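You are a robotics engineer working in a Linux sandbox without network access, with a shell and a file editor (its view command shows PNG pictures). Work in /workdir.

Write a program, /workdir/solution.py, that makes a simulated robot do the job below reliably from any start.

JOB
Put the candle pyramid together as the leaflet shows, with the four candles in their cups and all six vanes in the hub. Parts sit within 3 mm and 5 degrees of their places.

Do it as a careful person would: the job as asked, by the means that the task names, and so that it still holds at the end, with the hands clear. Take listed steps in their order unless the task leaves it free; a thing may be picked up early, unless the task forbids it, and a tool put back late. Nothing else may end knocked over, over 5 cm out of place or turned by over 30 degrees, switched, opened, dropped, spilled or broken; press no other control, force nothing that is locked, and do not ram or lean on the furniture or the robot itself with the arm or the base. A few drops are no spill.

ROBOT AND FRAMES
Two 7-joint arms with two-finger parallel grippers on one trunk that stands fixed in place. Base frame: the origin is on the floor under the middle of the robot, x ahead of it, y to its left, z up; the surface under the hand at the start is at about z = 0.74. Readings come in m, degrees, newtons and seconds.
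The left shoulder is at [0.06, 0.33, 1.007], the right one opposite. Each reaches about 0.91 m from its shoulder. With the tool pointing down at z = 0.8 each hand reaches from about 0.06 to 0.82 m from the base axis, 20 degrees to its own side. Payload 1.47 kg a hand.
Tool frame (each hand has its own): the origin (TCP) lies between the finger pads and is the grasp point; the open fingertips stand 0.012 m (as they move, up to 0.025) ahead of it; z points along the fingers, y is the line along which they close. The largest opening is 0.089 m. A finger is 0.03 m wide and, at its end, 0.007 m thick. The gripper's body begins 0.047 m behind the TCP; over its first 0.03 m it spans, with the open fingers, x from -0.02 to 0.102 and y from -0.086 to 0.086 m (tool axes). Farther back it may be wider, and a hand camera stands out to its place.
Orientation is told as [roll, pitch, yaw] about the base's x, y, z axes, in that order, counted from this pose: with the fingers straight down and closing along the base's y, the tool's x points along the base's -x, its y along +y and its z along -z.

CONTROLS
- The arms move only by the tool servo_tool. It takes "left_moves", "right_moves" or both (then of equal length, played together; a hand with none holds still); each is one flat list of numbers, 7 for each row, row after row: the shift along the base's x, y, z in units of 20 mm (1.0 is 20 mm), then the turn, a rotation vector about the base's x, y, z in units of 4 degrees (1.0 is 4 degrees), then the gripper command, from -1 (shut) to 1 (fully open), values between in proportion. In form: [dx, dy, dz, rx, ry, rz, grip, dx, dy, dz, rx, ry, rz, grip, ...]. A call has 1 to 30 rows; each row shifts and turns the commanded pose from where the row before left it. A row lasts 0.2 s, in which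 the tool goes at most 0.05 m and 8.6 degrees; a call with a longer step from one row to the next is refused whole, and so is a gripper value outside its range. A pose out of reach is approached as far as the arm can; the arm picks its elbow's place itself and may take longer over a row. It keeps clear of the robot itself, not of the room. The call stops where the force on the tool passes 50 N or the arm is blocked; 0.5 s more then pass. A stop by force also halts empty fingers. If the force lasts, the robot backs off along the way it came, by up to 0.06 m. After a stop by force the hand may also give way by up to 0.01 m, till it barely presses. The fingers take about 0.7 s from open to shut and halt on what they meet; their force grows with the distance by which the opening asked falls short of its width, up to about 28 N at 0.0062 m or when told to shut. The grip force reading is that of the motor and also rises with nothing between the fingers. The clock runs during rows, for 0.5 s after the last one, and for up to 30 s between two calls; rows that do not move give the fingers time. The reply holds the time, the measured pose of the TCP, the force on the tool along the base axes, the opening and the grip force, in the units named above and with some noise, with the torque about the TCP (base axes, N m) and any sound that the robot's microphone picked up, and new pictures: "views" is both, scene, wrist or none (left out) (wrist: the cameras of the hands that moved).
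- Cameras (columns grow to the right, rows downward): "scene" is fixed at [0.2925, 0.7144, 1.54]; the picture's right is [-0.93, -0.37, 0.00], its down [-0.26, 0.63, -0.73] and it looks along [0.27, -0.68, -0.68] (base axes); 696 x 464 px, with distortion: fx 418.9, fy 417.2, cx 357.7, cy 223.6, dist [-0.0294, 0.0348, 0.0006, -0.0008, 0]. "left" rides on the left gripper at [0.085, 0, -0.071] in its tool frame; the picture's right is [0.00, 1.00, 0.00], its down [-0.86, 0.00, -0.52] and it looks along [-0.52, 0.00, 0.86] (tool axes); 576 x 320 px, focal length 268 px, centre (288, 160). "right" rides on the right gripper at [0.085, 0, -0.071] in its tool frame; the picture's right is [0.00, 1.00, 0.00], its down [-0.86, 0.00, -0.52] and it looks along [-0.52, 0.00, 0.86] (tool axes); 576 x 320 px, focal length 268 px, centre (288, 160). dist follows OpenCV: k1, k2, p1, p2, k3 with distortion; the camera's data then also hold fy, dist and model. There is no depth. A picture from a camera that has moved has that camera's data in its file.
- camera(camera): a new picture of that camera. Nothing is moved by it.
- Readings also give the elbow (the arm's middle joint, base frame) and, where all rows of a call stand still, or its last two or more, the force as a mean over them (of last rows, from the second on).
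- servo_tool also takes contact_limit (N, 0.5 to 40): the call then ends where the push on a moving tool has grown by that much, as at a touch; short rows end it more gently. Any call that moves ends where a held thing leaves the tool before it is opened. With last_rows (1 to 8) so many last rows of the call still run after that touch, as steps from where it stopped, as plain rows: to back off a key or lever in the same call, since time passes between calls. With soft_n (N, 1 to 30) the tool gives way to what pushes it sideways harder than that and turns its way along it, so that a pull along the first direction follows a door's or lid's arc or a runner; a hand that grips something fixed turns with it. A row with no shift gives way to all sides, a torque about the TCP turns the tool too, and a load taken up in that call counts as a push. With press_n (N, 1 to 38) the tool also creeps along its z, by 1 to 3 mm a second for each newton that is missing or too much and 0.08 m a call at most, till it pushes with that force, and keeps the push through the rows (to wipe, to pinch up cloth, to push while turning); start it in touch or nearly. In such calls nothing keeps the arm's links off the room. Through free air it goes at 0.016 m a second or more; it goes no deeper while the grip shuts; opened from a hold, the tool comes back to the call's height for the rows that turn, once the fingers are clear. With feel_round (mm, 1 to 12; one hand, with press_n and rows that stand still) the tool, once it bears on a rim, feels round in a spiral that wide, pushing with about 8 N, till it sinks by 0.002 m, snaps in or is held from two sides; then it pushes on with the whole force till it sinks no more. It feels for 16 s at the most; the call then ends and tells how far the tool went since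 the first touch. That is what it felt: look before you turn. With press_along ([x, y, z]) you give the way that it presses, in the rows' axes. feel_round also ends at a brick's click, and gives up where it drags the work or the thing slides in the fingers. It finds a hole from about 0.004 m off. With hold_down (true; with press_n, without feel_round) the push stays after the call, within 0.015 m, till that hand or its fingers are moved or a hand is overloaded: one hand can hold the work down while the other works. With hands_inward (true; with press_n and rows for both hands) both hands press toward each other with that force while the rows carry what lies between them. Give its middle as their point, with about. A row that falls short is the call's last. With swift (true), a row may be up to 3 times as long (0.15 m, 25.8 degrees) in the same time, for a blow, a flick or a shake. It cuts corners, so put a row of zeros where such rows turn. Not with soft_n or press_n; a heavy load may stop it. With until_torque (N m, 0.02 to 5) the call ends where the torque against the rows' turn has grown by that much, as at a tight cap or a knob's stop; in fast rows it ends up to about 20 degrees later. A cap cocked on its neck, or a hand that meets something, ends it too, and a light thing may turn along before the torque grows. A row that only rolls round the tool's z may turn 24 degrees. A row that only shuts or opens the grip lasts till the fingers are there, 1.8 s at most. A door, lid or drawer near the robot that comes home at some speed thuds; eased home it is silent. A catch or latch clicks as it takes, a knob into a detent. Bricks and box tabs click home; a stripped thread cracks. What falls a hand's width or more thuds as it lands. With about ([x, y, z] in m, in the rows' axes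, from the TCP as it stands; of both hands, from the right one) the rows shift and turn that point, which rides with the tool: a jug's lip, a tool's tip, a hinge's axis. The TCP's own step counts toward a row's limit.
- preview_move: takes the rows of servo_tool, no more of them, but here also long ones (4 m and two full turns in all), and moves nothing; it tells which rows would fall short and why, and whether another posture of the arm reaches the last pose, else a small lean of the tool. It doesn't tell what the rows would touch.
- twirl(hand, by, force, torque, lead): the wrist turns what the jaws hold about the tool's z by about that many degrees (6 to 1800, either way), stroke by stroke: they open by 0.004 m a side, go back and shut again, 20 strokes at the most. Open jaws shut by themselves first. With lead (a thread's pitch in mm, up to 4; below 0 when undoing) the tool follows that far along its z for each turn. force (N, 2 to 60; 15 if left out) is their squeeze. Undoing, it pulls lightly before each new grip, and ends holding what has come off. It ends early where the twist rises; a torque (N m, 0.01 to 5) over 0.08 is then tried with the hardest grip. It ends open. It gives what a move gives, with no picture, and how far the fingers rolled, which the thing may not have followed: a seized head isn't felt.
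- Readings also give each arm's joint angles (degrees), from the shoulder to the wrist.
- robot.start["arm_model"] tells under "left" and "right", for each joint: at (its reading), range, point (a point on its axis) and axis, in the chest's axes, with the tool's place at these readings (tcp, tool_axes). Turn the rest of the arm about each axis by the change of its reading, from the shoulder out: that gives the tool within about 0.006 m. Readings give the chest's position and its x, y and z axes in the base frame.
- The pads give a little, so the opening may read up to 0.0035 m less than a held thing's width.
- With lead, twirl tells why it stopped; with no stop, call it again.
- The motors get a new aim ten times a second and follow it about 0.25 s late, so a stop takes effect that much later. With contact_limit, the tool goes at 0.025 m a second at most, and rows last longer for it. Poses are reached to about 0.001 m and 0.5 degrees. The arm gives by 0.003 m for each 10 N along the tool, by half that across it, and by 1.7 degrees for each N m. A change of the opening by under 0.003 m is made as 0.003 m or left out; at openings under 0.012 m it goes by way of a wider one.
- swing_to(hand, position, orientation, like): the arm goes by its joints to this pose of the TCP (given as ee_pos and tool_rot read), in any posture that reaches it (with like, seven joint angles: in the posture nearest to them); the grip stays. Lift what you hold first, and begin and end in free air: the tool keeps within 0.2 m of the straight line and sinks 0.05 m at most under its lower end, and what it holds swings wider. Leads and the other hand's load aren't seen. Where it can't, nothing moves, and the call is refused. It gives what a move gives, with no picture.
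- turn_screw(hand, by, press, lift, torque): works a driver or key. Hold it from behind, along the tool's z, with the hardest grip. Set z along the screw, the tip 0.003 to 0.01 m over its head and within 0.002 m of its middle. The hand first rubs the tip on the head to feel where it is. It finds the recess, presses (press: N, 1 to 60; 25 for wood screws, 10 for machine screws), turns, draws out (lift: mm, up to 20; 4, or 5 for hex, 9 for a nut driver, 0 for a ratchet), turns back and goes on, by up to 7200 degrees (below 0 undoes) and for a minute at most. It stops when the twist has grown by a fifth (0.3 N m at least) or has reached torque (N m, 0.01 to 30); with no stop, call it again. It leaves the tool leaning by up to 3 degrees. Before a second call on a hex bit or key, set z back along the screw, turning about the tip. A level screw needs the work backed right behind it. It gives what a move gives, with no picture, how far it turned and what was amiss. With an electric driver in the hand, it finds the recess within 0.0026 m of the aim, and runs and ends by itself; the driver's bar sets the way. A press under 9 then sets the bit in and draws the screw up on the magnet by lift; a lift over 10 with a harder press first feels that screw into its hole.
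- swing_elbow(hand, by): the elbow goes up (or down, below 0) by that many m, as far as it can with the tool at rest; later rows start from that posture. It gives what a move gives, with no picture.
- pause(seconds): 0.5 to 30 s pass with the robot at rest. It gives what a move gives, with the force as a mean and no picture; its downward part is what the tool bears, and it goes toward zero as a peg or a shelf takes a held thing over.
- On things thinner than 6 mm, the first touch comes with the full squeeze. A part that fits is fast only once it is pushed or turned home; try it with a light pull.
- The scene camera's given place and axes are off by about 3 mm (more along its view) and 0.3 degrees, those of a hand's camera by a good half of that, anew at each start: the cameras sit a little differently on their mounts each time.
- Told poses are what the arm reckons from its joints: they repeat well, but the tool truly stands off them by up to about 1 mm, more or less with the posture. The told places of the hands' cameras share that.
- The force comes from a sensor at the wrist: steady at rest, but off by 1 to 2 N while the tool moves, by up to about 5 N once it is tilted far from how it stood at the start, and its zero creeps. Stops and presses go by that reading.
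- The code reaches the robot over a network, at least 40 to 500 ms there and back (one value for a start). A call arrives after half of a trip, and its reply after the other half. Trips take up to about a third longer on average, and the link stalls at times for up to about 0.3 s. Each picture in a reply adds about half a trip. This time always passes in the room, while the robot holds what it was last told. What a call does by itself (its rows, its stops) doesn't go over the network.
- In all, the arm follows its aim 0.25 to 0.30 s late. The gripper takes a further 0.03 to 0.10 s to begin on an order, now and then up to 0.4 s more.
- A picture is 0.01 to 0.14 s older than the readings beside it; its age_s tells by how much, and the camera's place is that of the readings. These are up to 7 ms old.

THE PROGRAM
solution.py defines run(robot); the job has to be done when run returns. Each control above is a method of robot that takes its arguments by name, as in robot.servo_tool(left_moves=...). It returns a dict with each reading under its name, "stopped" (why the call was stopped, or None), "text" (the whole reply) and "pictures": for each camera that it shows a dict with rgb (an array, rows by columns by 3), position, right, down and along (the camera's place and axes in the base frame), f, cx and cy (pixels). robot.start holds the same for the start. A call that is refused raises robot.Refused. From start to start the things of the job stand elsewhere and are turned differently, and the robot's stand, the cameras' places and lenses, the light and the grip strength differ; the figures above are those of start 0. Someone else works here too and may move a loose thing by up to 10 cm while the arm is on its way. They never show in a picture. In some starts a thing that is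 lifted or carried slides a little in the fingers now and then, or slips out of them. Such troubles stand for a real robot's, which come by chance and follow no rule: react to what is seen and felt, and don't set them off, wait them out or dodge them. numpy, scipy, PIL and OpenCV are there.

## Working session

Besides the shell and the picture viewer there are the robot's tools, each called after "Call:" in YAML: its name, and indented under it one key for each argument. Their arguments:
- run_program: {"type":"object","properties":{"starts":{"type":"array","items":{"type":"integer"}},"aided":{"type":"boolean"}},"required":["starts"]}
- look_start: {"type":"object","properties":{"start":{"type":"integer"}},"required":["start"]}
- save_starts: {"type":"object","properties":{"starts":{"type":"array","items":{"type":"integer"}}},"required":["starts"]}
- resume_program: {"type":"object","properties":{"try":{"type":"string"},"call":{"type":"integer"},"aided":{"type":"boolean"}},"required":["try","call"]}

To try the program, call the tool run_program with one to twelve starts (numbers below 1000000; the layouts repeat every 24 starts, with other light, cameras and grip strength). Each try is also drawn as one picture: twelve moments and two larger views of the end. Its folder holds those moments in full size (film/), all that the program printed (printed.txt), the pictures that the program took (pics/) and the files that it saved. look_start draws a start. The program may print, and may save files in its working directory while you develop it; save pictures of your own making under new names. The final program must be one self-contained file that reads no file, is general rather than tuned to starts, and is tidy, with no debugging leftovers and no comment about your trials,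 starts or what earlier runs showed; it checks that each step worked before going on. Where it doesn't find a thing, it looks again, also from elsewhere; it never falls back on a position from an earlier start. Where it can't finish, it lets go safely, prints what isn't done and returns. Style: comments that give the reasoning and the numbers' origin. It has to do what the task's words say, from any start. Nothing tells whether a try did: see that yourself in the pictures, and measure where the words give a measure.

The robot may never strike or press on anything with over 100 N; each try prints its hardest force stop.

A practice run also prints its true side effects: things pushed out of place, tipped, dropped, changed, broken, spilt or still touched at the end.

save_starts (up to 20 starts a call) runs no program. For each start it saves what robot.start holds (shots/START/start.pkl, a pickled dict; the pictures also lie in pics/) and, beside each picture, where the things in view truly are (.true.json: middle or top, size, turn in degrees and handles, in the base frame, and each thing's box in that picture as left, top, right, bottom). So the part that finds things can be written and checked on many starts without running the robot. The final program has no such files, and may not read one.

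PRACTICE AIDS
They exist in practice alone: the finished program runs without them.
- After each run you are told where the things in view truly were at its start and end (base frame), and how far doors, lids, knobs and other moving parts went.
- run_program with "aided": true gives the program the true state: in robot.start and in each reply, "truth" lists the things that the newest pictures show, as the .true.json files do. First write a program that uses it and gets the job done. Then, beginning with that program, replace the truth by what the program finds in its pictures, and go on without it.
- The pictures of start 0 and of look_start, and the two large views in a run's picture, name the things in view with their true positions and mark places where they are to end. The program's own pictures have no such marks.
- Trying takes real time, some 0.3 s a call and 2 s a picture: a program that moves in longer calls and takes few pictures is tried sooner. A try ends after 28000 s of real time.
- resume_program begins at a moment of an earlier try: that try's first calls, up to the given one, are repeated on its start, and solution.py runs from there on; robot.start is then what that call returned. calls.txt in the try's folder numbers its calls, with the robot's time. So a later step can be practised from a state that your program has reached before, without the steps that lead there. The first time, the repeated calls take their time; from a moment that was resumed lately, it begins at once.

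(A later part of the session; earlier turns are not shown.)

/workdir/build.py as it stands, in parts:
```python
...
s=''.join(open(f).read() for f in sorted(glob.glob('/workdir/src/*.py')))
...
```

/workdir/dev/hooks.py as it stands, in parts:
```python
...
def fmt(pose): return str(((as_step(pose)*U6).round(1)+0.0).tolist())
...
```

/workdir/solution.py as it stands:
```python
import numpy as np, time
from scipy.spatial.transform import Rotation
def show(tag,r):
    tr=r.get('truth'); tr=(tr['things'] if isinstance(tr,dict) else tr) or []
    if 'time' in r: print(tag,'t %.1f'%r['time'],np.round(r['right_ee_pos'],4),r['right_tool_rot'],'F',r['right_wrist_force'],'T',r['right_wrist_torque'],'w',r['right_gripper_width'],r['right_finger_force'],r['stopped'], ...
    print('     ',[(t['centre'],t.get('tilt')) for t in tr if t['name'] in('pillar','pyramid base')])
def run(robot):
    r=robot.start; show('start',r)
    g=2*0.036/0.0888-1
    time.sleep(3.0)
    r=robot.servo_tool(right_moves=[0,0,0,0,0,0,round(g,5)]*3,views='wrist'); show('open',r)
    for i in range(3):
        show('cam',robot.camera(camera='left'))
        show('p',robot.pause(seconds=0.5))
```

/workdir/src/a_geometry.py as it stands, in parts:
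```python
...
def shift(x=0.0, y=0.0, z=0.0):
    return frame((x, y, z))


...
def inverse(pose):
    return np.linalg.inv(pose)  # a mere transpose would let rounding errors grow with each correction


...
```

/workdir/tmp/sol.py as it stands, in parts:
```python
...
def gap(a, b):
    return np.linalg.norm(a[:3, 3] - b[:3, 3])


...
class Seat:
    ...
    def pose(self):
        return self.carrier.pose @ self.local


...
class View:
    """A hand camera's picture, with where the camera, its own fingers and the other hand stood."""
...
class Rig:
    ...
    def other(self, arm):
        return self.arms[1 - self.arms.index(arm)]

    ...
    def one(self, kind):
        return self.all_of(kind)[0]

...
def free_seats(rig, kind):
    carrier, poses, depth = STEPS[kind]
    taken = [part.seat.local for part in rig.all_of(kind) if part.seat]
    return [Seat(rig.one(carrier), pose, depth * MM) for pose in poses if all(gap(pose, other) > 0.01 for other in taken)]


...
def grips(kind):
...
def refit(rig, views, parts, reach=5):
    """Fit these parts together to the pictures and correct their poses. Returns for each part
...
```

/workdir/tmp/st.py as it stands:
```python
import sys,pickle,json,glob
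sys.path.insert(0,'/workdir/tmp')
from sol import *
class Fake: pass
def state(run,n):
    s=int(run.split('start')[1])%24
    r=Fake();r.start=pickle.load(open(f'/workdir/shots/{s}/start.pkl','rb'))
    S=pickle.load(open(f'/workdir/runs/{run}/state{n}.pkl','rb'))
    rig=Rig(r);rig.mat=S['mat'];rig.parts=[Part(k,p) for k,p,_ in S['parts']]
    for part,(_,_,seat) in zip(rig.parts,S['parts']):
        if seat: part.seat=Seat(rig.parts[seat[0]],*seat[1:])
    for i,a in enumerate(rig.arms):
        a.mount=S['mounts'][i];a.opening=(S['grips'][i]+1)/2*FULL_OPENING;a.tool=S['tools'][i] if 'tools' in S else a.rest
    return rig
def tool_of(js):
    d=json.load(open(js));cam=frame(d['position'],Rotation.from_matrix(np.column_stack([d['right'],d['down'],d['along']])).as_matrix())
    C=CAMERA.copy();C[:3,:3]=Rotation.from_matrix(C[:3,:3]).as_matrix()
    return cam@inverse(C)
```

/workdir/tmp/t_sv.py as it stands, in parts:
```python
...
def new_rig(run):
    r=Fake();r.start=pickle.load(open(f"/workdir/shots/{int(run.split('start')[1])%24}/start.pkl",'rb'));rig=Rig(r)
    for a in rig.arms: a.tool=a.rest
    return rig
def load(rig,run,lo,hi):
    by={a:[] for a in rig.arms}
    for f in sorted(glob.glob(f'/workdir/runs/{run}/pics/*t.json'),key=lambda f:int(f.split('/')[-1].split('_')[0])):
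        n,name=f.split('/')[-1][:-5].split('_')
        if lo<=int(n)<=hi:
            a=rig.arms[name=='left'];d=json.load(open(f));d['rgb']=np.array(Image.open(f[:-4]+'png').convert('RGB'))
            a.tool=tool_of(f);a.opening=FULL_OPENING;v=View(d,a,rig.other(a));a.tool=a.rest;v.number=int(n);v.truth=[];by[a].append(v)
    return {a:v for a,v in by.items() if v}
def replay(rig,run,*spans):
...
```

Call:
resume_program:
  try: "036_start3003"
  call: 145
  aided: true

```text
start 3003: the program ran to its end; ended at 258 s after 7 calls; force stops 0; side effects: none; picture: runs/037_start3003/film.png
truly, at the start (base frame, m): pyramid base middle [0.448, -0.117, 0.764], turned 41.0 degrees; turntable middle [0.84, -0.173, 0.848], turned -115.0 degrees; wooden fir tree middle [0.482, -0.476, 0.777], turned 76.0 degrees; pillar middle [0.695, -0.382, 0.825], turned -111.0 degrees; pillar middle [0.677, -0.429, 0.825], turned -111.0 degrees; bridge bar middle [0.46, 0.18, 0.747], turned -75.0 degrees; candle middle [0.54, -0.34, 0.781], turned -100.0 degrees; candle middle [0.585, -0.347, 0.781], turned -100.0 degrees; candle middle [0.532, -0.385, 0.781], turned -100.0 degrees; candle middle [0.577, -0.393, 0.781], turned -100.0 degrees; vane hub middle [0.571, 0.207, 0.765], turned -74.0 degrees; vane middle [0.669, 0.409, 0.753], turned 22.0 degrees; vane middle [0.718, 0.317, 0.763], turned -2.0 degrees; vane middle [0.717, 0.265, 0.763], turned -2.0 degrees; vane middle [0.715, 0.213, 0.763], turned -2.0 degrees; vane middle [0.437, 0.344, 0.753], turned 180.0 degrees
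truly, at the end (base frame, m): pyramid base middle [0.444, -0.131, 0.764], turned 50.0 degrees; turntable middle [0.444, -0.131, 0.872], turned -76.0 degrees; wooden fir tree middle [0.444, -0.13, 0.855], turned 138.0 degrees; pillar middle [0.695, -0.382, 0.825], turned -111.0 degrees; pillar middle [0.354, -0.324, 0.749], turned -13.0 degrees; bridge bar middle [0.46, 0.18, 0.747], turned -75.0 degrees; candle middle [0.54, -0.34, 0.781], turned -100.0 degrees; candle middle [0.585, -0.347, 0.781], turned -100.0 degrees; candle middle [0.532, -0.385, 0.781], turned -100.0 degrees; candle middle [0.577, -0.393, 0.781], turned -100.0 degrees; vane hub middle [0.571, 0.207, 0.765], turned -74.0 degrees; vane middle [0.669, 0.409, 0.753], turned 22.0 degrees; vane middle [0.718, 0.317, 0.763], turned -2.0 degrees; vane middle [0.717, 0.265, 0.763], turned -2.0 degrees; vane middle [0.715, 0.213, 0.763], turned -2.0 degrees; vane middle [0.437, 0.344, 0.753], turned 180.0 degrees
start t 249.3 [ 0.39   -0.1688  0.9102] [-0.1, -15.2, 86.6] F [-0.3, 0.1, -0.4] T [-0.01, -0.04, 0.0] w 0.0179 27.7 None []
      [([0.448, -0.117, 0.764], 0), ([0.695, -0.382, 0.825], 0), ([0.389, -0.168, 0.846], 1)]
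open t 253.9 [ 0.39   -0.1689  0.9101] [-0.1, -15.2, 86.6] F [-0.5, 0.0, -0.3] T [0.0, -0.07, -0.01] w 0.0355 0.2 None []
      [([0.446, -0.122, 0.764], 0), ([0.695, -0.382, 0.825], 0), ([0.391, -0.175, 0.845], 2)]
      [([0.444, -0.125, 0.764], 0), ([0.695, -0.382, 0.825], 0), ([0.39, -0.179, 0.845], 2)]
p t 255.2 [ 0.3904 -0.1691  0.9105] [-0.2, -15.2, 86.6] F [0.6, -0.9, 0.1] T [0.1, -0.01, 0.01] w 0.0359 0.7 None []
      [([0.446, -0.128, 0.765], 1), ([0.695, -0.382, 0.825], 0), ([0.394, -0.189, 0.846], 2)]
      [([0.445, -0.13, 0.765], 1), ([0.695, -0.382, 0.825], 0), ([0.396, -0.186, 0.846], 3)]
p t 256.6 [ 0.39   -0.1688  0.9101] [-0.1, -15.2, 86.6] F [-0.5, 0.0, -0.4] T [0.01, -0.07, -0.02] w 0.0355 0.1 None ['heard: thud']
      [([0.444, -0.131, 0.764], 0), ([0.695, -0.382, 0.825], 0), ([0.355, -0.331, 0.774], 92)]
      [([0.444, -0.131, 0.764], 0), ([0.695, -0.382, 0.825], 0), ([0.355, -0.326, 0.757], 89)]
p t 257.9 [ 0.39   -0.1689  0.9101] [-0.1, -15.2, 86.6] F [-0.3, -0.1, -0.6] T [0.04, -0.04, 0.0] w 0.0355 0.0 None []
      [([0.444, -0.131, 0.764], 0), ([0.695, -0.382, 0.825], 0), ([0.354, -0.324, 0.749], 90)]
```

```bash
cd /workdir && cat > dev/chat.py <<'E'
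import numpy as np, time
from scipy.spatial.transform import Rotation
def tr(r):
    t=r.get('truth'); t=(t['things'] if isinstance(t,dict) else t) or []
    b=[x for x in t if x['name']=='pyramid base'][0]
    p=min([x for x in t if x['name']=='pillar'],key=lambda x:np.linalg.norm(np.array(x['centre'])-b['centre']))
    return b,p
def run(robot):
    r=robot.start; b,p=tr(r); print(b,p)
    g=round(2*0.036/0.0888-1,5)
    rnd=np.random.default_rng(SEED)
    home=np.array(r['right_ee_pos'])
    def mv(d=(0,0,0),rv=(0,0,0),grip=-1,n=1,**k):
        return robot.servo_tool(right_moves=[*(np.array(d)/0.02/n),*(np.array(rv)/4/n),grip]*n,**k)
    def release(tag):
        r=robot.pause(seconds=0.5+rnd.random()); b0,p0=tr(r); F=r['right_wrist_force']
        out=[]
        r=mv(grip=g,n=3)
        for i in range(3):
            b,p=tr(r); out.append((int(round(1000*np.linalg.norm(np.subtract(b['centre'],b0['centre'])))),int(round(p['centre'][2]*1000))-844,p.get('tilt')))
            if out[-1][0]>1: break
            r=robot.pause(seconds=0.5)
        bad=max(o[0] for o in out)>1
        print(tag,'z',p0['centre'][2],'tilt',p0.get('tilt'),'F',F,out if bad or any(o[1] for o in out) else '','BAD'*bad)
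        return r,bad
    r,bad=release('first')
    for k in range(40):
        b,p=tr(r)
        if p['centre'][2]<0.83 or p.get('tilt',0)>5: print('out');break
        c=np.array(p['centre']); 
        goal=np.r_[c[:2]+(0.0003,-0.0008),home[2]-0.0015]
        r=mv(goal-r['right_ee_pos'],grip=g)
        r=mv(n=3)
        dz=rnd.choice([0,1,2,3])*0.001; t=rnd.choice([0,0.7,1.4]); a=rnd.uniform(0,6.28)
        rv=np.array([np.cos(a),np.sin(a),0])*t
        mv((0,0,dz),rv,about=[0,0,-0.135])
        r,bad=release('dz %.0f t %.1f a %3.0f'%(dz*1000,t,np.degrees(a)))
        r=mv((0,0,0),-rv,grip=g)
SEED=1
E
cp dev/chat.py solution.py
```

```text
(no output)
```

Call:
resume_program:
  try: "036_start3003"
  call: 145
  aided: true

```text
start 3003: the program ran to its end; ended at 434 s after 152 calls; force stops 0; side effects: none; picture: runs/038_start3003/film.png
truly, at the start (base frame, m): pyramid base middle [0.448, -0.117, 0.764], turned 41.0 degrees; turntable middle [0.84, -0.173, 0.848], turned -115.0 degrees; wooden fir tree middle [0.482, -0.476, 0.777], turned 76.0 degrees; pillar middle [0.695, -0.382, 0.825], turned -111.0 degrees; pillar middle [0.677, -0.429, 0.825], turned -111.0 degrees; bridge bar middle [0.46, 0.18, 0.747], turned -75.0 degrees; candle middle [0.54, -0.34, 0.781], turned -100.0 degrees; candle middle [0.585, -0.347, 0.781], turned -100.0 degrees; candle middle [0.532, -0.385, 0.781], turned -100.0 degrees; candle middle [0.577, -0.393, 0.781], turned -100.0 degrees; vane hub middle [0.571, 0.207, 0.765], turned -74.0 degrees; vane middle [0.669, 0.409, 0.753], turned 22.0 degrees; vane middle [0.718, 0.317, 0.763], turned -2.0 degrees; vane middle [0.717, 0.265, 0.763], turned -2.0 degrees; vane middle [0.715, 0.213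, 0.763], turned -2.0 degrees; vane middle [0.437, 0.344, 0.753], turned 180.0 degrees
truly, at the end (base frame, m): pyramid base middle [0.435, -0.125, 0.764], turned 42.0 degrees; turntable middle [0.435, -0.124, 0.872], turned -82.0 degrees; wooden fir tree middle [0.434, -0.125, 0.855], turned 128.0 degrees; pillar middle [0.695, -0.382, 0.825], turned -111.0 degrees; pillar middle [0.371, -0.294, 0.749], turned 178.0 degrees; bridge bar middle [0.46, 0.18, 0.747], turned -75.0 degrees; candle middle [0.54, -0.34, 0.781], turned -100.0 degrees; candle middle [0.585, -0.347, 0.781], turned -100.0 degrees; candle middle [0.532, -0.385, 0.781], turned -100.0 degrees; candle middle [0.577, -0.393, 0.781], turned -100.0 degrees; vane hub middle [0.571, 0.207, 0.765], turned -74.0 degrees; vane middle [0.669, 0.409, 0.753], turned 22.0 degrees; vane middle [0.718, 0.317, 0.763], turned -2.0 degrees; vane middle [0.717, 0.265, 0.763], turned -2.0 degrees; vane middle [0.715, 0.213, 0.763], turned -2.0 degrees; vane middle [0.437, 0.344, 0.753], turned 180.0 degrees
{'name': 'pyramid base', 'centre': [0.448, -0.117, 0.764], 'size': [0.21, 0.21, 0.047], 'yaw': 41.0, 'tilt': 0, 'foot_top_z': [0.74, 0.787]} {'name': 'pillar', 'centre': [0.389, -0.168, 0.846], 'size': [0.018, 0.018, 0.159], 'yaw': -93.0, 'tilt': 1, 'foot_top_z': [0.766, 0.925]}
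first z 0.846 tilt 1 F [-0.4, 0.2, -0.5] [(0, 1, 0), (0, 0, 0), (0, 0, 0)] 
dz 3 t 1.4 a  52 z 0.848 tilt 1 F [0.0, 0.4, -0.7] [(0, 1, 1), (0, 1, 0), (0, 1, 0)] 
dz 0 t 0.0 a 152 z 0.845 tilt 0 F [-0.3, 0.0, -0.5]  
dz 1 t 0.7 a 198 z 0.846 tilt 1 F [-0.5, 0.2, -0.4] [(0, 1, 0), (0, 1, 0), (0, 1, 0)] 
dz 3 t 1.4 a 194 z 0.848 tilt 2 F [-0.2, 0.1, -0.6] [(0, 1, 0), (0, 1, 0), (0, 1, 0)] 
dz 1 t 1.4 a 109 z 0.846 tilt 1 F [0.2, 0.3, -0.5] [(2, 1, 2)] BAD
dz 3 t 0.0 a 145 z 0.848 tilt 0 F [-0.2, 0.0, -0.3] [(0, 1, 0), (0, 0, 0), (0, 0, 0)] 
dz 2 t 0.0 a 270 z 0.846 tilt 0 F [-0.4, 0.2, -0.4]  
dz 1 t 0.7 a 353 z 0.845 tilt 1 F [-0.6, 0.2, -0.1] [(0, 1, 0), (0, 1, 0), (0, 1, 0)] 
dz 0 t 1.4 a 195 z 0.845 tilt 2 F [-0.1, 0.0, -0.4] [(0, 1, 0), (0, 1, 0), (0, 1, 0)] 
dz 2 t 0.0 a 349 z 0.847 tilt 0 F [-0.5, -0.1, -0.6] [(0, 1, 0), (0, 1, 0), (0, 1, 0)] 
dz 1 t 0.0 a 224 z 0.845 tilt 0 F [-0.5, -0.4, -0.4] [(0, 1, 0), (0, 1, 0), (0, 1, 0)] 
dz 1 t 0.7 a 330 z 0.846 tilt 1 F [-0.4, -0.5, -0.3] [(0, 1, 0), (0, 1, 0), (0, 1, 0)] 
dz 2 t 0.7 a 165 z 0.846 tilt 1 F [-0.6, -0.1, -0.3] [(1, 1, 1), (1, 1, 1), (1, 1, 1)] 
dz 1 t 0.7 a 307 z 0.845 tilt 2 F [-0.4, 0.1, -0.5] [(0, 1, 1), (0, 1, 0), (0, 1, 0)] 
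dz 3 t 0.0 a 302 z 0.848 tilt 0 F [-0.6, 0.4, -0.7] [(0, 1, 0), (0, 1, 0), (0, 1, 0)] 
dz 2 t 0.7 a 271 z 0.846 tilt 1 F [-0.4, -0.6, -0.7] [(0, 1, 0), (0, 0, 0), (0, 0, 0)] 
dz 2 t 1.4 a 246 z 0.847 tilt 2 F [-0.4, -0.1, -0.6] [(12, -72, 110)] BAD
out
```

```bash
cd /workdir && cat tmp/lg.sh; ls runs/031_start49 | head -20; cat dev/hooks.py; for r in runs/0{27,28,30,31}_*; do [ -f $r/log.txt ] && grep -E "measured|SEATED|lowered" $r/log.txt | grep -B1 "SEATED pillar" | grep measured | sed "s|^|$r|"; done | cut -c6-120 | head -70
```

```text
#!/bin/bash
# brief log: troubles and anything unusual
for d in "$@"; do echo "== $d: $(grep -c SEATED $d/log.txt) checks, $(grep CHECKPOINT $d/log.txt | tail -1)"
python3 - "$d" <<'PY'
import sys,re
L=open(sys.argv[1]+'/log.txt').read().splitlines();out=[];take='';n=0
for i,l in enumerate(L):
    if l.startswith('take'):
        take=l;n=0;w=l.split()
        if float(w[4])>6 or 'stop' in l: out.append('%d %s %s %s %s'%(i+1,w[1],w[2],w[4],' '.join(w[13:])))
    elif 'TROUBLE' in l or 'GONE' in l: out.append('%d %s'%(i+1,l.strip()[:120]))
    elif 'no route' in l: out.append('%d noroute'%(i+1))
    elif 'lowered' in l:
        n+=1
        if n>1: out.append('%d again %s'%(i+1,take.split()[1]))
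    elif 'SEATED' in l and not l.endswith('None') and float(l.split()[-1])<0.6: out.append('%d %s'%(i+1,l.strip()))
    elif 'guess' in l and 'hub' not in l: out.append('%d %s'%(i+1,l.strip()[:60]))
    elif 'stopped' in l and 'force on the tool changed' not in l and 'rows' in l: out.append('%d %s'%(i+1,l[l.index('stopped'):][:70]))
print(' | '.join(out))
PY
done
calls.txt
film
film.png
fit001.jpg
fit002.jpg
fit003.jpg
fit004.jpg
fit005.jpg
fit006.jpg
fit007.jpg
fit008.jpg
fit009.jpg
fit010.jpg
fit011.jpg
fit012.jpg
fit013.jpg
fit014.jpg
fit015.jpg
fit016.jpg
fit017.jpg
import pickle as _pk, time as _time, os as _os
_LOG=None
def dbg(*a):
    global _LOG
    if _LOG is None: _LOG=open('log.txt','w')
    print(*a,file=_LOG,flush=True)
U6=np.array([1e3,1e3,1e3,57.2958,57.2958,57.2958])
def fmt(pose): return str(((as_step(pose)*U6).round(1)+0.0).tolist())
_NAME={'pyramid base':'base','turntable':'turntable','wooden fir tree':'tree','pillar':'pillar','bridge bar':'bar','candle':'candle','vane hub':'hub','vane':'vane'}
_N=[0,0]
def seen(view,reply):
    tr=reply.get('truth');view.truth=(tr['things'] if isinstance(tr,dict) else tr) or []
    _N[0]+=1;view.number=_N[0]
def fitted(rig,views,parts,fit,shown):
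    _N[1]+=1
    dbg('    fit %d views'%_N[1],[v.number for v in views],'offs',[(fit.unknowns[6*k:6*k+3]*1000).round(1).tolist() for k in range(len(parts),len(parts)+len(views)-1)])
    newest=max(views,key=lambda v:v.number)
    T=newest.truth+[t for v in views for t in v.truth]
    for k,p in enumerate(parts):
        c=[t for t in T if _NAME.get(t['name'])==p.kind and np.linalg.norm(p.middle-t['centre'])<0.03]
        t=min(c,key=lambda t:round(np.linalg.norm(p.middle-t['centre']),2),default=None)
        dbg('       %-9s sup %.2f n%4d fill %.2f'%(p.kind,shown[k].mean() if len(shown[k]) else 0,len(shown[k]),fill(views,p,rig.blockers(p))),'d',((fit.unknowns[6*k:6*k+6]*U6).round(1)+0.0).tolist(),
            'T %s tilt %.1f/%.1f'%(((p.middle-t['centre'])*1000).round(1).tolist(),tilt(p.pose),t['tilt']) if t else '')
    if len(views)<=2 and all(np.linalg.norm(v.eye-parts[0].middle)<0.4 for v in views):
        ims=[]
        for v in views:
            im=v.rgb[...,::-1].astype(np.uint8).copy()
            for p in parts:
                px=v.project(carry(p.pose,v.edges_of(p.shape,p.pose,rig.blockers(p))[0])).round().astype(int)
                im[px[:,1],px[:,0]]=(255,255,0)
            ims.append(im)
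        cv2.imwrite('fit%03d.jpg'%_N[1],np.hstack(ims),[cv2.IMWRITE_JPEG_QUALITY,92])
_T=[0.0,0]
def sent(rig,arm,poses,reply):
    old=arm.tool; arm.read(reply); _T[0]=reply['time']
    dev=(arm.elbow-arm.posture(arm.tool[None]).elbow[0])*1000
    dbg("         rows",arm.name,len(poses),"err",fmt(inverse(poses[-1])@arm.tool),"F",arm.force.round(1),"w %.1f"%(arm.opening*1000),'ELB %s'%dev.round() if np.linalg.norm(dev)>70 else '',(reply["stopped"] or "")[:75],"t %.1f"%reply["time"])
def checkpoint(rig):
    _T[1]+=1
    dbg('CHECKPOINT',_T[1],'seated',sum(bool(p.seat) for p in rig.parts),'t %.1f'%_T[0],'cpu %.0f'%_time.process_time(),'rss',__import__('resource').getrusage(0).ru_maxrss//1024)
    if not any(a.held for a in rig.arms):
        _pk.dump(dict(parts=[(p.kind,p.pose,p.seat and (rig.parts.index(p.seat.carrier),p.seat.local,p.seat.depth)) for p in rig.parts],mat=rig.mat,mounts=[a.mount for a in rig.arms],grips=[a.grip_command for a in rig.arms],tools=[a.tool for a in rig.arms],t=_T[0]),open('state%d.pkl'%_T[1],'wb'))
027_start11   measured [0.0, 0.0, -0.7, 0.6, 0.2, -0.1] F [-0.8  0.6  2.6]
027_start11   measured [0.0, 0.1, -1.1, 0.2, 0.2, 0.1] F [-0.3 -0.2  2.2]
027_start16   measured [0.0, -0.1, 0.0, -0.2, -0.1, 0.3] F [ 0.1 -0.2  0.3]
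027_start16   measured [0.2, -0.3, -0.9, -0.5, 0.2, 0.1] F [-1.  -1.2  3.6]
027_start19   measured [-0.3, -0.4, 0.2, 0.0, 0.4, 0.2] F [ 0.2  0.1 -0.4]
027_start19   measured [0.0, 0.2, -0.2, 0.5, -0.5, 0.0] F [ 0.2  0.1 -0.3]
027_start21   measured [0.5, 0.0, -1.2, -0.3, -0.2, 0.0] F [-0.5  0.1  3. ]
027_start21   measured [0.0, -0.3, -0.1, 0.1, -0.2, 0.3] F [-0.7  1.   3.3]
027_start22   measured [-0.4, 0.2, -1.3, -0.2, 0.5, -0.1] F [0.5 0.2 1.2]
027_start22   measured [-0.5, -0.2, -1.1, -0.1, 0.1, -0.3] F [-0.7 -0.8  2.4]
027_start38   measured [0.0, -0.5, -1.4, -0.1, 0.1, 0.0] F [-0.1  0.2  3. ]
027_start38   measured [0.4, 0.3, 0.4, -0.1, -0.1, 0.0] F [ 0.7 -0.1 -0.1]
031_start48   measured [-0.1, 0.2, -0.1, -0.1, 0.5, -0.3] F [-0.1 -0.3  0. ]
031_start48   measured [-0.3, 0.3, -0.1, 0.8, 0.2, 0.1] F [-0.2 -0.2  0. ]
031_start49   measured [0.0, 0.0, -0.1, 0.0, 0.2, -0.3] F [-0.4  0.2  0.1]
031_start49   measured [-0.4, 0.5, 0.5, 0.2, 1.0, 0.2] F [-0.2 -0.1 -0.5]
031_start51   measured [0.0, 0.2, 0.0, -0.2, -0.4, -0.1] F [ 0.2 -1.1 -0.2]
031_start51   measured [0.3, 0.1, 0.2, -0.1, 0.0, 0.4] F [ 0.7 -2.2  0.7]
031_start52   measured [0.8, -0.2, 0.1, 0.0, -0.5, 0.1] F [ 0.3 -0.2  0. ]
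031_start52   measured [0.5, -1.4, 0.3, -0.2, 0.2, 0.1] F [ 0.  -0.2  0. ]
031_start53   measured [-0.1, 0.0, 0.1, 0.0, -0.1, -0.1] F [-0.2  0.8 -0.4]
031_start53   measured [0.0, 0.7, -0.7, -0.3, -0.1, -0.3] F [0.1 1.2 1.9]
031_start54   measured [0.1, 0.2, -1.4, -0.2, -0.5, 0.0] F [ 0.9 -0.5  3. ]
031_start54   measured [0.1, -0.1, -1.2, 0.3, -0.2, 0.2] F [ 0.1 -1.4  2.6]
031_start55   measured [-0.1, 0.1, -0.2, 0.3, -0.5, 0.2] F [-0.7  0.8  0.8]
031_start55   measured [0.1, 0.3, -0.8, -0.2, 0.0, 0.2] F [-0.4 -0.1  2.5]
```

```bash
cd /workdir && cat tmp/t_sv.py; cat src/c_vision.py
```

```text
import sys,resource,time
sys.path.insert(0,'/workdir/tmp')
from st import *
import sol
from PIL import Image
def rss(): return resource.getrusage(resource.RUSAGE_SELF).ru_maxrss//1024
def new_rig(run):
    r=Fake();r.start=pickle.load(open(f"/workdir/shots/{int(run.split('start')[1])%24}/start.pkl",'rb'));rig=Rig(r)
    for a in rig.arms: a.tool=a.rest
    return rig
def load(rig,run,lo,hi):
    by={a:[] for a in rig.arms}
    for f in sorted(glob.glob(f'/workdir/runs/{run}/pics/*t.json'),key=lambda f:int(f.split('/')[-1].split('_')[0])):
        n,name=f.split('/')[-1][:-5].split('_')
        if lo<=int(n)<=hi:
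            a=rig.arms[name=='left'];d=json.load(open(f));d['rgb']=np.array(Image.open(f[:-4]+'png').convert('RGB'))
            a.tool=tool_of(f);a.opening=FULL_OPENING;v=View(d,a,rig.other(a));a.tool=a.rest;v.number=int(n);v.truth=[];by[a].append(v)
    return {a:v for a,v in by.items() if v}
def replay(rig,run,*spans):
    spans=list(spans)
    class Out(Exception): pass
    def lo(rig,spots):
        if not spans: raise Out
        return load(rig,run,*spans.pop(0))
    sol.look_over=lo
    try: survey(rig)
    except Out: print('   (wants another look)')
if __name__=='__main__':
    import os;os.chdir('/tmp')
    run=sys.argv[1];rig=new_rig(run);print('rss',rss())
    sol.dbg=lambda *a: None if a[0].strip().startswith(('try','fit')) and '-v' not in sys.argv else print(*a)
    for s in sys.argv[2:]:
        if s[0]=='-': continue
        t=time.process_time();replay(rig,run,*[tuple(map(int,x.split('-'))) for x in s.split(',')]);print('rss',rss(),'cpu %.1f'%(time.process_time()-t))


# ---------------------------------------------------------------------------
# Pictures, and fitting a shape's edges to them.
# ---------------------------------------------------------------------------

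COLOURS = ["unseen", "other", "mat", "fir", "red", "white", "dark", "light"]  # brass counts as light wood
# A share of a part's edges. Shadow and blur hide up to half of them; grain and clutter mimic under a third.
CLEARLY_SHOWN = 0.4


class View:
    """A hand camera's picture, with where the camera, its own fingers and the other hand stood."""

    def __init__(self, picture, arm, other):
        axes = np.column_stack([picture["right"], picture["down"], picture["along"]])
        self.told = frame(picture["position"], Rotation.from_matrix(axes).as_matrix())
        self.pose = self.told @ arm.mount
        self.arm, self.tool, self.opening = arm, arm.tool, arm.opening
        self.hands = arm.outline[:1] + other.outline
        self.focal = picture["f"]
        self.centre = np.array([picture["cx"], picture["cy"]]) - 0.5  # as an array index
        self.rgb = np.asarray(picture["rgb"])
        self.size = np.array(self.rgb.shape[1::-1])

    @property
    def eye(self):
        return self.pose[:3, 3]

    @property
    def projection(self):
        """The 3 x 4 matrix that takes points of the room to pixels."""
        return np.c_[self.focal * np.eye(3, 2), [*self.centre, 1]] @ inverse(self.pose)[:3]

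    def project(self, points):
        local = (points - self.eye) @ self.pose[:3, :3]
        return self.centre + self.focal * local[..., :2] / np.maximum(local[..., 2:], 1e-3)

    def covers(self, pixels, border=2):
        return np.all((pixels >= border) & (pixels <= self.size - 1 - border), axis=-1)

    def onto(self, pixels, height):
        """Where the sight lines of these pixels meet the level plane at this height."""
        flat = (np.asarray(pixels, float) - self.centre) / self.focal
        sight = np.concatenate([flat, np.ones_like(flat[..., :1])], axis=-1) @ self.pose[:3, :3].T
        return self.eye + sight * (height - self.eye[2]) / np.minimum(sight[..., 2:], -1e-3)

    def sees(self, points, blockers, fingers=True):
        """Which points lie in the picture with no (shape, pose) and no hand in front of them."""
        seen = self.covers(self.project(points))
        for shape, pose in self.hands[0 if fingers else 1:] + list(blockers):
            back = inverse(pose)
            seen[seen] = ~shape.hides(carry(back, points[seen]), carry(back, self.eye))
        return seen

    def edges_of(self, shape, pose, blockers, fingers=True):
        """The shape's visible edge points and directions, in its own frame."""
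        eye = carry(inverse(pose), self.eye)
        points, tangents = shape.contour(eye)
        ends = points + (points - eye) * bool(shape.plain)  # on an outline, the sight line goes on past the body
        seen = ~shape.hides(ends, eye)
        seen[seen] = self.sees(carry(pose, points[seen]), blockers, fingers)
        return points[seen], tangents[seen]

    def silhouette(self, solids, pose, border):
        """The pixels that these solids cover, and a border round them."""
        mask = np.zeros(self.rgb.shape[:2], np.uint8)
        for solid in solids:
            corners = carry(pose, solid.corners)
            corners = corners[(corners - self.eye) @ self.pose[:3, 2] > 0.01]
            if len(corners) > 2:
                cv2.fillConvexPoly(mask, cv2.convexHull(self.project(corners).round().astype(np.int32)), 1)
        return cv2.dilate(mask, cv2.getStructuringElement(cv2.MORPH_ELLIPSE, (2 * border + 1,) * 2)) > 0

    def colours(self):
        """Each pixel's index in COLOURS. Taken as log ratios to the mat's green, the colours
        hardly change with light and camera; the limits lie midway between the measured ones."""
        logs = np.log(cv2.GaussianBlur(np.float32(self.rgb), (0, 0), 0.7) + 6)
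        tones = np.stack([logs[..., 0] - logs[..., 1], logs[..., 2] - logs[..., 1], logs[..., 1]])
        greenish = (tones[0] < -0.12) & (tones[0] > -0.5) & (tones[1] < 0.12) & (tones[2] > 3.8)
        mat = np.median(tones[:, greenish], axis=1) if greenish.mean() > 0.02 else np.array([-0.21, -0.16, 4.76])
        red, blue, bright = tones - mat[:, None, None]
        tests = {"fir": red < -0.2, "mat": (red < 0.12) & (bright > -1), "red": (red > 0.75) & (blue > -0.5),
                 "dark": (red > 0.3) & (blue - 0.25 * bright > -0.13), "other": bright < -1,
                 "white": (red < 0.31) & (blue > -0.03), "light": red > 0.15}
        return np.select(list(tests.values()), [COLOURS.index(name) for name in tests], 1).astype(np.uint8)

    def labels(self):
        """The colours, with what the hands cover marked as unseen."""
        return self.colours * ~np.any([self.silhouette(shape.solids, pose, 4) for shape, pose in self.hands], axis=0)

    def steps_across(self, pixels, normals, reach, colour=None):
        """Colour steps along each normal: their offsets in pixels and how likely each is an edge.
        With a colour, only the steps near the border of that colour count."""
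        def sampled(image, aside=0):
            at = ((pixels + aside * normals[:, ::-1] * (1, -1))[:, None] + offsets[:, None] * normals[:, None]).astype(np.float32)
            return cv2.remap(np.float32(image), at[..., 0], at[..., 1], cv2.INTER_CUBIC, borderMode=cv2.BORDER_REPLICATE)

        offsets = np.arange(-reach - 2, reach + 2.1, 0.5)
        profile = sum(sampled(self.rgb, aside) for aside in (-1, 0, 1)) / 3  # averaging along the edge calms the grain
        slope = np.linalg.norm(ndimage.gaussian_filter1d(profile, 1.2, axis=1, order=1, mode="nearest"), axis=2) * 2
        if colour:
            inside = sampled(self.colours == COLOURS.index(colour))
            border = np.abs(ndimage.gaussian_filter1d(inside, 2.5, axis=1, order=1, mode="nearest")) * 2
            # That border also counts as a step of 30 grey levels, for where both sides are dark.
            slope = np.hypot(slope * np.minimum(10 * border, 1), 30 * border)
        before, here, after = slope[:, :-2], slope[:, 1:-1], slope[:, 2:]
        peak = (here > before) & (here >= after)
        places = offsets[1:-1] + 0.25 * (before - after) / np.minimum(before - 2 * here + after, -1e-9) * peak
        # Grain stays under about 6 grey levels a pixel. Sharpening puts weaker
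        # echoes up to 2.5 pixels beside a true edge.
        strongest = ndimage.maximum_filter1d(slope, 11, axis=1)[:, 1:-1]
        return places, peak * here ** 2 / (here ** 2 + 6.0 ** 2) * here / (strongest + 1e-9)


@dataclass
class Sighting:
    """A shape in a picture; `place` gives its pose for a vector of unknowns."""
    view: View
    shape: Shape
    place: Callable
    blockers: Sequence = ()
    fingers: bool = True  # whether the camera's own fingers can hide it


@dataclass
class Fit:
    unknowns: np.ndarray
    shown: np.ndarray  # for each visible model edge point, how clearly its picture shows it (0 to 1)
    owners: np.ndarray  # and the sighting that it belongs to
    doubt: np.ndarray  # covariance of the unknowns
    pose: np.ndarray = None

    @property
    def support(self):
        return self.shown.sum() / max(len(self.shown), 1)


def fit_edges(sightings, sigma, reach=5, start=None):
    """Find the unknowns, each about 0 +- sigma, that lay the shapes' edges on the pictures' edges.

    `reach` is how many pixels away an edge is looked for. Each model point is
    drawn to the nearby colour steps, within a width that shrinks.
    """
    size = len(sigma)
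    fit = Fit(np.zeros(size) if start is None else start, np.zeros(0), np.zeros(0, int), np.diag(sigma ** 2))
    for first, last in [(reach / 2, 2.0)] * (reach > 8) + [(min(reach, 8) / 2, 1.0), (1.2, 0.6), (0.7, 0.45)]:
        rows, places, weights, owners = [], [], [], []
        for index, item in enumerate(sightings):
            view, pose = item.view, item.place(fit.unknowns)
            points, tangents = view.edges_of(item.shape, pose, item.blockers, item.fingers)
            if len(points):
                pixels = view.project(carry(pose, points))
                normals = unit(view.project(carry(pose, points + tangents * 1e-4)) - pixels)[:, ::-1] * (1, -1)
                moved = [view.project(carry(item.place(fit.unknowns + step), points)) for step in np.diag(sigma) * 1e-3]
                rows.append(np.einsum("knd,nd->nk", np.array(moved) - pixels, normals) * 1e3)
                offsets, strengths = view.steps_across(pixels, normals, np.ceil(2 * first), item.shape.plain)
                places.append(offsets)
                weights.append(strengths)
                owners += [index] * len(points)
        if not rows:
            break
        rows, places, weights, step = np.vstack(rows), np.vstack(places), np.vstack(weights), np.zeros(size)
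        for width in np.geomspace(max(first, last), last, 10):
            pull = weights * np.exp(-0.5 * ((places - (rows @ step)[:, None]) / width) ** 2)
            total = pull.sum(axis=1)
            target = (pull * places).sum(axis=1) / (total + 1e-9)
            # Neighbouring points share their errors, so each counts as a one-pixel measure.
            weighted = rows.T * total / (total + 0.15) / max(width, 1.0) ** 2
            doubt = np.linalg.inv(weighted @ rows + np.eye(size))
            step = doubt @ (weighted @ target - fit.unknowns / sigma)
        close = np.abs(places - (rows @ step)[:, None]) < 0.8
        fit = Fit(fit.unknowns + step * sigma, (weights * close).max(axis=1), np.array(owners),
                  doubt * np.outer(sigma, sigma))
    return fit


def fit_pose(shape, prior, views, sigma, about, blockers, reach):
    """Fit one shape, which is within `sigma` of `prior` as a motion of the frame `about`."""
    within = inverse(about) @ prior

    def place(step):
        return about @ nudge(step) @ within

    fit = fit_edges([Sighting(view, shape, place, blockers) for view in views], sigma, reach)
    fit.pose = place(fit.unknowns)
    return fit


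def fit_mount(views, base=None):
    """Where one hand's camera truly sits: from its own fingers and, for the
    turn, from the base lying level on the table. Corrects the views."""
    def seen_as(view, pose, unknowns):
        return view.pose @ inverse(view.pose @ nudge(unknowns[:6])) @ pose

    outline = finger_outline(views[0].opening)
    sightings = [Sighting(view, outline, lambda u, view=view: seen_as(view, view.tool @ nudge(u[6:12]), u), fingers=False)
                 for view in views]
    # The mount is off by up to 5 mm and half a degree; the fingers repeat to 0.3 mm.
    sigma = np.r_[spread(2.5, 0.3), spread(0.3, 0.1)]
    if base:
        sightings += [Sighting(view, base.shape, lambda u, view=view: seen_as(view, base.pose @ nudge(u[12:]), u))
                      for view in views]
        sigma = np.r_[sigma, spread((3, 3, 0.1), (0.02, 0.02, 2))]
    fit = fit_edges(sightings, sigma, reach=8 if base else 18)
    for view in views:
        view.pose = view.pose @ nudge(fit.unknowns[:6])
    return inverse(views[0].told) @ views[0].pose, fit
```

```bash
cd /workdir && python3 build.py && cat > tmp/t_p.py <<'E'
from t_sv import *
import os;os.chdir('/tmp')
run,hi,pre,post=sys.argv[1],int(sys.argv[2]),int(sys.argv[3]),int(sys.argv[4])
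rig=new_rig(run);sol.dbg=lambda *a:None
replay(rig,run,(1,hi))
sol.dbg=print
base=rig.one('base')
def views(n):
    out=[]
    fs=[glob.glob(f'/workdir/runs/{run}/pics/{k:03d}_*.json')[0] for k in (n,n+1)]
    arms=[rig.arms['left' in f.split('/')[-1]] for f in fs]
    for a,f in zip(arms,fs): a.tool=tool_of(f)
    arms[0].opening=0.0178
    for a,f in zip(arms,fs):
        d=json.load(open(f));d['rgb']=np.array(Image.open(f[:-4]+'png').convert('RGB'));v=View(d,a,rig.other(a));v.number=n;v.truth=[];out.append(v)
    return out
vs=views(pre);arm=vs[0].arm
seat=min(free_seats(rig,'pillar'),key=lambda s:gap(s.pose,arm.tool))
p=rig.one('pillar');p.pose=seat.pose@shift(z=0.021);arm.held=p;arm.hold=inverse(arm.tool)@p.pose;arm.grip=grips('pillar')[0]
for _ in range(3):
    refit(rig,vs,[p,base],10);print(fmt(inverse(seat.pose)@p.pose))
vs=views(post);p.pose=arm.tool@arm.hold;print('pred',fmt(inverse(seat.pose)@p.pose))
for _ in range(2):
    refit(rig,vs,[p,base],10);print(fmt(inverse(seat.pose)@p.pose))
E
ls runs/036_start3003/pics/*.png | sort -V | xargs -n1 basename | sed -n 1,18p | tr '\n' ' '; cd tmp; python3 t_p.py 036_start3003 56 165 170
```

```text
000_left.png 000_right.png 000_scene.png 015_right.png 018_right.png 021_right.png 025_right.png 029_right.png 032_right.png 039_left.png 043_left.png 046_left.png 050_left.png 053_left.png 056_left.png 063_right.png 081_right.png 082_left.png     fit 1 views [165, 165] offs [[1.7, -0.4, 0.7]]
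       pillar    sup 0.58 n 471 fill 0.84 d [-2.7, 0.6, -0.3, 0.2, 0.3, 0.1] 
       base      sup 0.54 n1457 fill 0.43 d [-1.8, -1.5, 1.8, -0.1, 0.0, 0.1] 
[0.5, -0.1, 20.8, 0.3, -0.2, -0.2]
    fit 2 views [165, 165] offs [[1.6, -0.4, 0.7]]
       pillar    sup 0.58 n 471 fill 0.84 d [-0.1, 0.0, 0.1, 0.0, 0.1, 0.0] 
       base      sup 0.54 n1464 fill 0.42 d [0.0, 0.0, 1.8, -0.1, 0.0, 0.0] 
[0.6, -0.1, 20.8, 0.4, -0.2, -0.2]
    fit 3 views [165, 165] offs [[1.6, -0.5, 0.7]]
       pillar    sup 0.58 n 471 fill 0.84 d [0.0, 0.0, 0.0, 0.0, 0.0, 0.0] 
       base      sup 0.54 n1464 fill 0.42 d [0.0, 0.0, 1.8, -0.1, 0.0, 0.0] 
[0.6, -0.1, 20.8, 0.4, -0.2, -0.2]
pred [0.1, 0.6, -0.2, 0.4, -0.2, -0.2]
    fit 4 views [170, 170] offs [[1.8, -0.2, 0.9]]
       pillar    sup 0.57 n 445 fill 0.81 d [0.1, 0.0, 0.0, -0.2, 0.0, 0.1] 
       base      sup 0.56 n1396 fill 0.42 d [0.4, 0.2, 1.4, -0.1, 0.0, 0.0] 
[0.1, 0.1, 0.1, 0.3, -0.4, -0.2]
    fit 5 views [170, 170] offs [[1.7, -0.3, 0.9]]
       pillar    sup 0.58 n 465 fill 0.81 d [0.0, 0.0, -0.1, 0.0, -0.1, 0.0] 
       base      sup 0.56 n1394 fill 0.42 d [0.0, 0.0, 1.4, -0.1, 0.0, 0.0] 
[-0.1, -0.1, 0.1, 0.2, -0.3, -0.2]
```

```bash
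cd /workdir && cat > dev/chat.py <<'E'
import numpy as np, time, collections
def tr(r):
    t=r.get('truth'); t=(t['things'] if isinstance(t,dict) else t) or []
    b=[x for x in t if x['name']=='pyramid base'][0]
    p=min([x for x in t if x['name']=='pillar'],key=lambda x:np.linalg.norm(np.array(x['centre'])-b['centre']))
    return b,p
def run(robot):
    r=robot.start
    G=lambda w: round(2*w/0.0888-1,5)
    g=G(0.036)
    rnd=np.random.default_rng(SEED)
    home=np.array(r['right_ee_pos']); res=collections.defaultdict(list); log=open('log.txt','w')
    def row(d=(0,0,0),rv=(0,0,0),grip=-1): return [*(np.array(d)/0.02),*(np.array(rv)/4),grip]
    def mv(rows,**k): return robot.servo_tool(right_moves=rows,**k)
    mv(row((0,0,-0.001))); r=mv(row(grip=G(0.022))*3)
    for k in range(N):
        b,p=tr(r)
        if p['centre'][2]<0.83 or p.get('tilt',0)>4: print('out',k);break
        goal=np.r_[np.array(p['centre'])[:2]+(0.0003,-0.0008),home[2]-0.0013]
        r=mv(row(goal-r['right_ee_pos'],grip=G(0.022))+row(grip=G(0.022))+row()*2)
        mode=MODES[k%len(MODES)]; dz,t,style=mode; a=rnd.uniform(0,6.28)
        rv=np.array([np.cos(a),np.sin(a),0])*t
        time.sleep(rnd.random()*0.2)
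        r=mv(row((0,0,dz*0.001),rv)+row()*2,about=[0,0,-0.135]); b0,p0=tr(r); F=r['right_wrist_force']
        r=mv({'fast':row(grip=g)*2,'crack':row(grip=G(0.021))*3,'slow':sum([row(grip=G(w/1000))*2 for w in (14,17.5,21)],[])}[style]); b,p=tr(r)
        moved=int(round(1000*np.linalg.norm(np.subtract(b['centre'],b0['centre'])))); spin=int((p['yaw']-p0['yaw']+180)%360-180)
        print(mode,round(np.degrees(a)),p0['centre'][2],p0['tilt'],F,'->',moved,spin,p['centre'][2],p['tilt'],file=log,flush=True)
        res[mode].append((moved,spin))
        if moved>0 or abs(spin)>10: mv(row()*3)
        r=mv(row((0,0,0),-rv,grip=G(0.022))+row(grip=G(0.022)),about=[0,0,-0.135])
    for m,v in res.items(): print(m,len(v),[x for x in v if x[0]>1 or abs(x[1])>10])
SEED=2;N=150
MODES=[(dz,t,s) for dz in (0,1.5) for t in (0,1.2) for s in ('fast','crack')]
E
cp dev/chat.py solution.py
```

```text
(no output)
```

Call:
resume_program:
  try: "036_start3003"
  call: 145
  aided: true

```text
start 3003: the program ran to its end; ended at 401 s after 103 calls; force stops 0; side effects: none; picture: runs/039_start3003/film.png
truly, at the start (base frame, m): pyramid base middle [0.448, -0.117, 0.764], turned 41.0 degrees; turntable middle [0.84, -0.173, 0.848], turned -115.0 degrees; wooden fir tree middle [0.482, -0.476, 0.777], turned 76.0 degrees; pillar middle [0.695, -0.382, 0.825], turned -111.0 degrees; pillar middle [0.677, -0.429, 0.825], turned -111.0 degrees; bridge bar middle [0.46, 0.18, 0.747], turned -75.0 degrees; candle middle [0.54, -0.34, 0.781], turned -100.0 degrees; candle middle [0.585, -0.347, 0.781], turned -100.0 degrees; candle middle [0.532, -0.385, 0.781], turned -100.0 degrees; candle middle [0.577, -0.393, 0.781], turned -100.0 degrees; vane hub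 middle [0.571, 0.207, 0.765], turned -74.0 degrees; vane middle [0.669, 0.409, 0.753], turned 22.0 degrees; vane middle [0.718, 0.317, 0.763], turned -2.0 degrees; vane middle [0.717, 0.265, 0.763], turned -2.0 degrees; vane middle [0.715, 0.213, 0.763], turned -2.0 degrees; vane middle [0.437, 0.344, 0.753], turned 180.0 degrees
truly, at the end (base frame, m): pyramid base middle [0.432, -0.118, 0.764], turned 42.0 degrees; turntable middle [0.432, -0.118, 0.872], turned -86.0 degrees; wooden fir tree middle [0.432, -0.117, 0.855], turned 129.0 degrees; pillar middle [0.695, -0.382, 0.825], turned -111.0 degrees; pillar middle [0.398, -0.075, 0.773], turned 168.0 degrees; bridge bar middle [0.46, 0.18, 0.747], turned -75.0 degrees; candle middle [0.54, -0.34, 0.781], turned -100.0 degrees; candle middle [0.585, -0.347, 0.781], turned -100.0 degrees; candle middle [0.532, -0.385, 0.781], turned -100.0 degrees; candle middle [0.577, -0.393, 0.781], turned -100.0 degrees; vane hub middle [0.571, 0.207, 0.765], turned -74.0 degrees; vane middle [0.669, 0.409, 0.753], turned 22.0 degrees; vane middle [0.718, 0.317, 0.763], turned -2.0 degrees; vane middle [0.717, 0.265, 0.763], turned -2.0 degrees; vane middle [0.715, 0.213, 0.763], turned -2.0 degrees; vane middle [0.437, 0.344, 0.753], turned 180.0 degrees
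out 24
(0, 0, 'fast') 3 []
(0, 0, 'crack') 3 []
(0, 1.2, 'fast') 3 [(2, 2), (3, 11)]
(0, 1.2, 'crack') 3 []
(1.5, 0, 'fast') 3 []
(1.5, 0, 'crack') 3 []
(1.5, 1.2, 'fast') 3 [(2, 0)]
(1.5, 1.2, 'crack') 3 [(3, 29)]
```

```bash
cd /workdir && cat runs/039_start3003/log.txt
```

```text
(0, 0, 'fast') 94 0.845 0 [0.2, 0.3, 2.1] -> 0 0 0.845 0
(0, 0, 'crack') 293 0.845 1 [-0.1, -0.4, -0.5] -> 0 0 0.845 0
(0, 1.2, 'fast') 216 0.845 2 [-0.3, -0.2, -0.2] -> 2 2 0.845 2
(0, 1.2, 'crack') 68 0.845 3 [-2.8, 1.1, 0.4] -> 0 1 0.845 3
(1.5, 0, 'fast') 99 0.845 1 [-0.9, 0.2, -0.7] -> 0 0 0.845 0
(1.5, 0, 'crack') 202 0.845 0 [-0.6, 0.5, -0.8] -> 0 0 0.845 0
(1.5, 1.2, 'fast') 156 0.846 1 [-0.3, -0.1, -0.5] -> 2 0 0.845 1
(1.5, 1.2, 'crack') 152 0.845 1 [-0.3, -0.2, -0.5] -> 0 0 0.845 1
(0, 0, 'fast') 348 0.845 0 [-0.4, 0.2, -0.4] -> 0 0 0.845 0
(0, 0, 'crack') 141 0.845 0 [-0.1, 0.1, -0.4] -> 0 0 0.845 0
(0, 1.2, 'fast') 124 0.845 1 [-0.6, -0.3, -0.1] -> 3 11 0.845 2
(0, 1.2, 'crack') 321 0.845 1 [0.0, 0.7, -0.4] -> 0 0 0.844 0
(1.5, 0, 'fast') 114 0.846 0 [-0.2, 0.4, -0.7] -> 0 0 0.845 0
(1.5, 0, 'crack') 169 0.846 0 [0.1, 0.3, -0.5] -> 0 0 0.845 0
(1.5, 1.2, 'fast') 39 0.845 1 [0.1, 0.2, -0.6] -> 0 0 0.845 1
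(1.5, 1.2, 'crack') 73 0.846 0 [-0.3, 0.0, -0.7] -> 0 0 0.845 0
(0, 0, 'fast') 245 0.845 0 [0.0, 0.2, -0.2] -> 0 0 0.845 0
(0, 0, 'crack') 232 0.845 0 [0.2, 0.0, -0.2] -> 0 0 0.845 0
(0, 1.2, 'fast') 186 0.845 1 [-0.8, 0.2, -0.1] -> 0 0 0.845 0
(0, 1.2, 'crack') 310 0.845 2 [1.0, -0.1, -0.3] -> 0 0 0.845 1
(1.5, 0, 'fast') 321 0.846 1 [0.0, 0.1, -0.8] -> 0 0 0.845 0
(1.5, 0, 'crack') 298 0.846 0 [-0.5, -0.2, -0.7] -> 0 0 0.845 0
(1.5, 1.2, 'fast') 249 0.846 2 [-0.1, -0.9, -0.6] -> 1 -1 0.845 1
(1.5, 1.2, 'crack') 188 0.846 1 [-0.6, -0.1, -0.2] -> 3 29 0.776 89
```

```bash
cd /workdir && sed -i 's/^SEED=.*/SEED=3;N=240/; s/^MODES=.*/MODES=[(dz,t,"fast") for dz in (0,1.5) for t in (0,0.3,0.6)]/' dev/chat.py && cp dev/chat.py solution.py
```

```text
(no output)
```

Call:
resume_program:
  try: "036_start3003"
  call: 145
  aided: true

```text
start 3003: the program ran to its end; ended at 1357 s after 772 calls; force stops 0; side effects: none; picture: runs/040_start3003/film.png
truly, at the start (base frame, m): pyramid base middle [0.448, -0.117, 0.764], turned 41.0 degrees; turntable middle [0.84, -0.173, 0.848], turned -115.0 degrees; wooden fir tree middle [0.482, -0.476, 0.777], turned 76.0 degrees; pillar middle [0.695, -0.382, 0.825], turned -111.0 degrees; pillar middle [0.677, -0.429, 0.825], turned -111.0 degrees; bridge bar middle [0.46, 0.18, 0.747], turned -75.0 degrees; candle middle [0.54, -0.34, 0.781], turned -100.0 degrees; candle middle [0.585, -0.347, 0.781], turned -100.0 degrees; candle middle [0.532, -0.385, 0.781], turned -100.0 degrees; candle middle [0.577, -0.393, 0.781], turned -100.0 degrees; vane hub middle [0.571, 0.207, 0.765], turned -74.0 degrees; vane middle [0.669, 0.409, 0.753], turned 22.0 degrees; vane middle [0.718, 0.317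, 0.763], turned -2.0 degrees; vane middle [0.717, 0.265, 0.763], turned -2.0 degrees; vane middle [0.715, 0.213, 0.763], turned -2.0 degrees; vane middle [0.437, 0.344, 0.753], turned 180.0 degrees
truly, at the end (base frame, m): pyramid base middle [0.44, -0.125, 0.764], turned 47.0 degrees; turntable middle [0.44, -0.125, 0.872], turned -82.0 degrees; wooden fir tree middle [0.441, -0.126, 0.855], turned 139.0 degrees; pillar middle [0.695, -0.382, 0.825], turned -111.0 degrees; pillar middle [0.156, 0.066, 0.055], turned -151.0 degrees; bridge bar middle [0.46, 0.18, 0.747], turned -75.0 degrees; candle middle [0.54, -0.34, 0.781], turned -100.0 degrees; candle middle [0.585, -0.347, 0.781], turned -100.0 degrees; candle middle [0.532, -0.385, 0.781], turned -100.0 degrees; candle middle [0.577, -0.393, 0.781], turned -100.0 degrees; vane hub middle [0.571, 0.207, 0.765], turned -74.0 degrees; vane middle [0.669, 0.409, 0.753], turned 22.0 degrees; vane middle [0.718, 0.317, 0.763], turned -2.0 degrees; vane middle [0.717, 0.265, 0.763], turned -2.0 degrees; vane middle [0.715, 0.213, 0.763], turned -2.0 degrees; vane middle [0.437, 0.344, 0.753], turned 180.0 degrees
out 192
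(0, 0, 'fast') 32 []
(0, 0.3, 'fast') 32 []
(0, 0.6, 'fast') 32 []
(1.5, 0, 'fast') 32 []
(1.5, 0.3, 'fast') 32 []
(1.5, 0.6, 'fast') 32 [(10, -19)]
```

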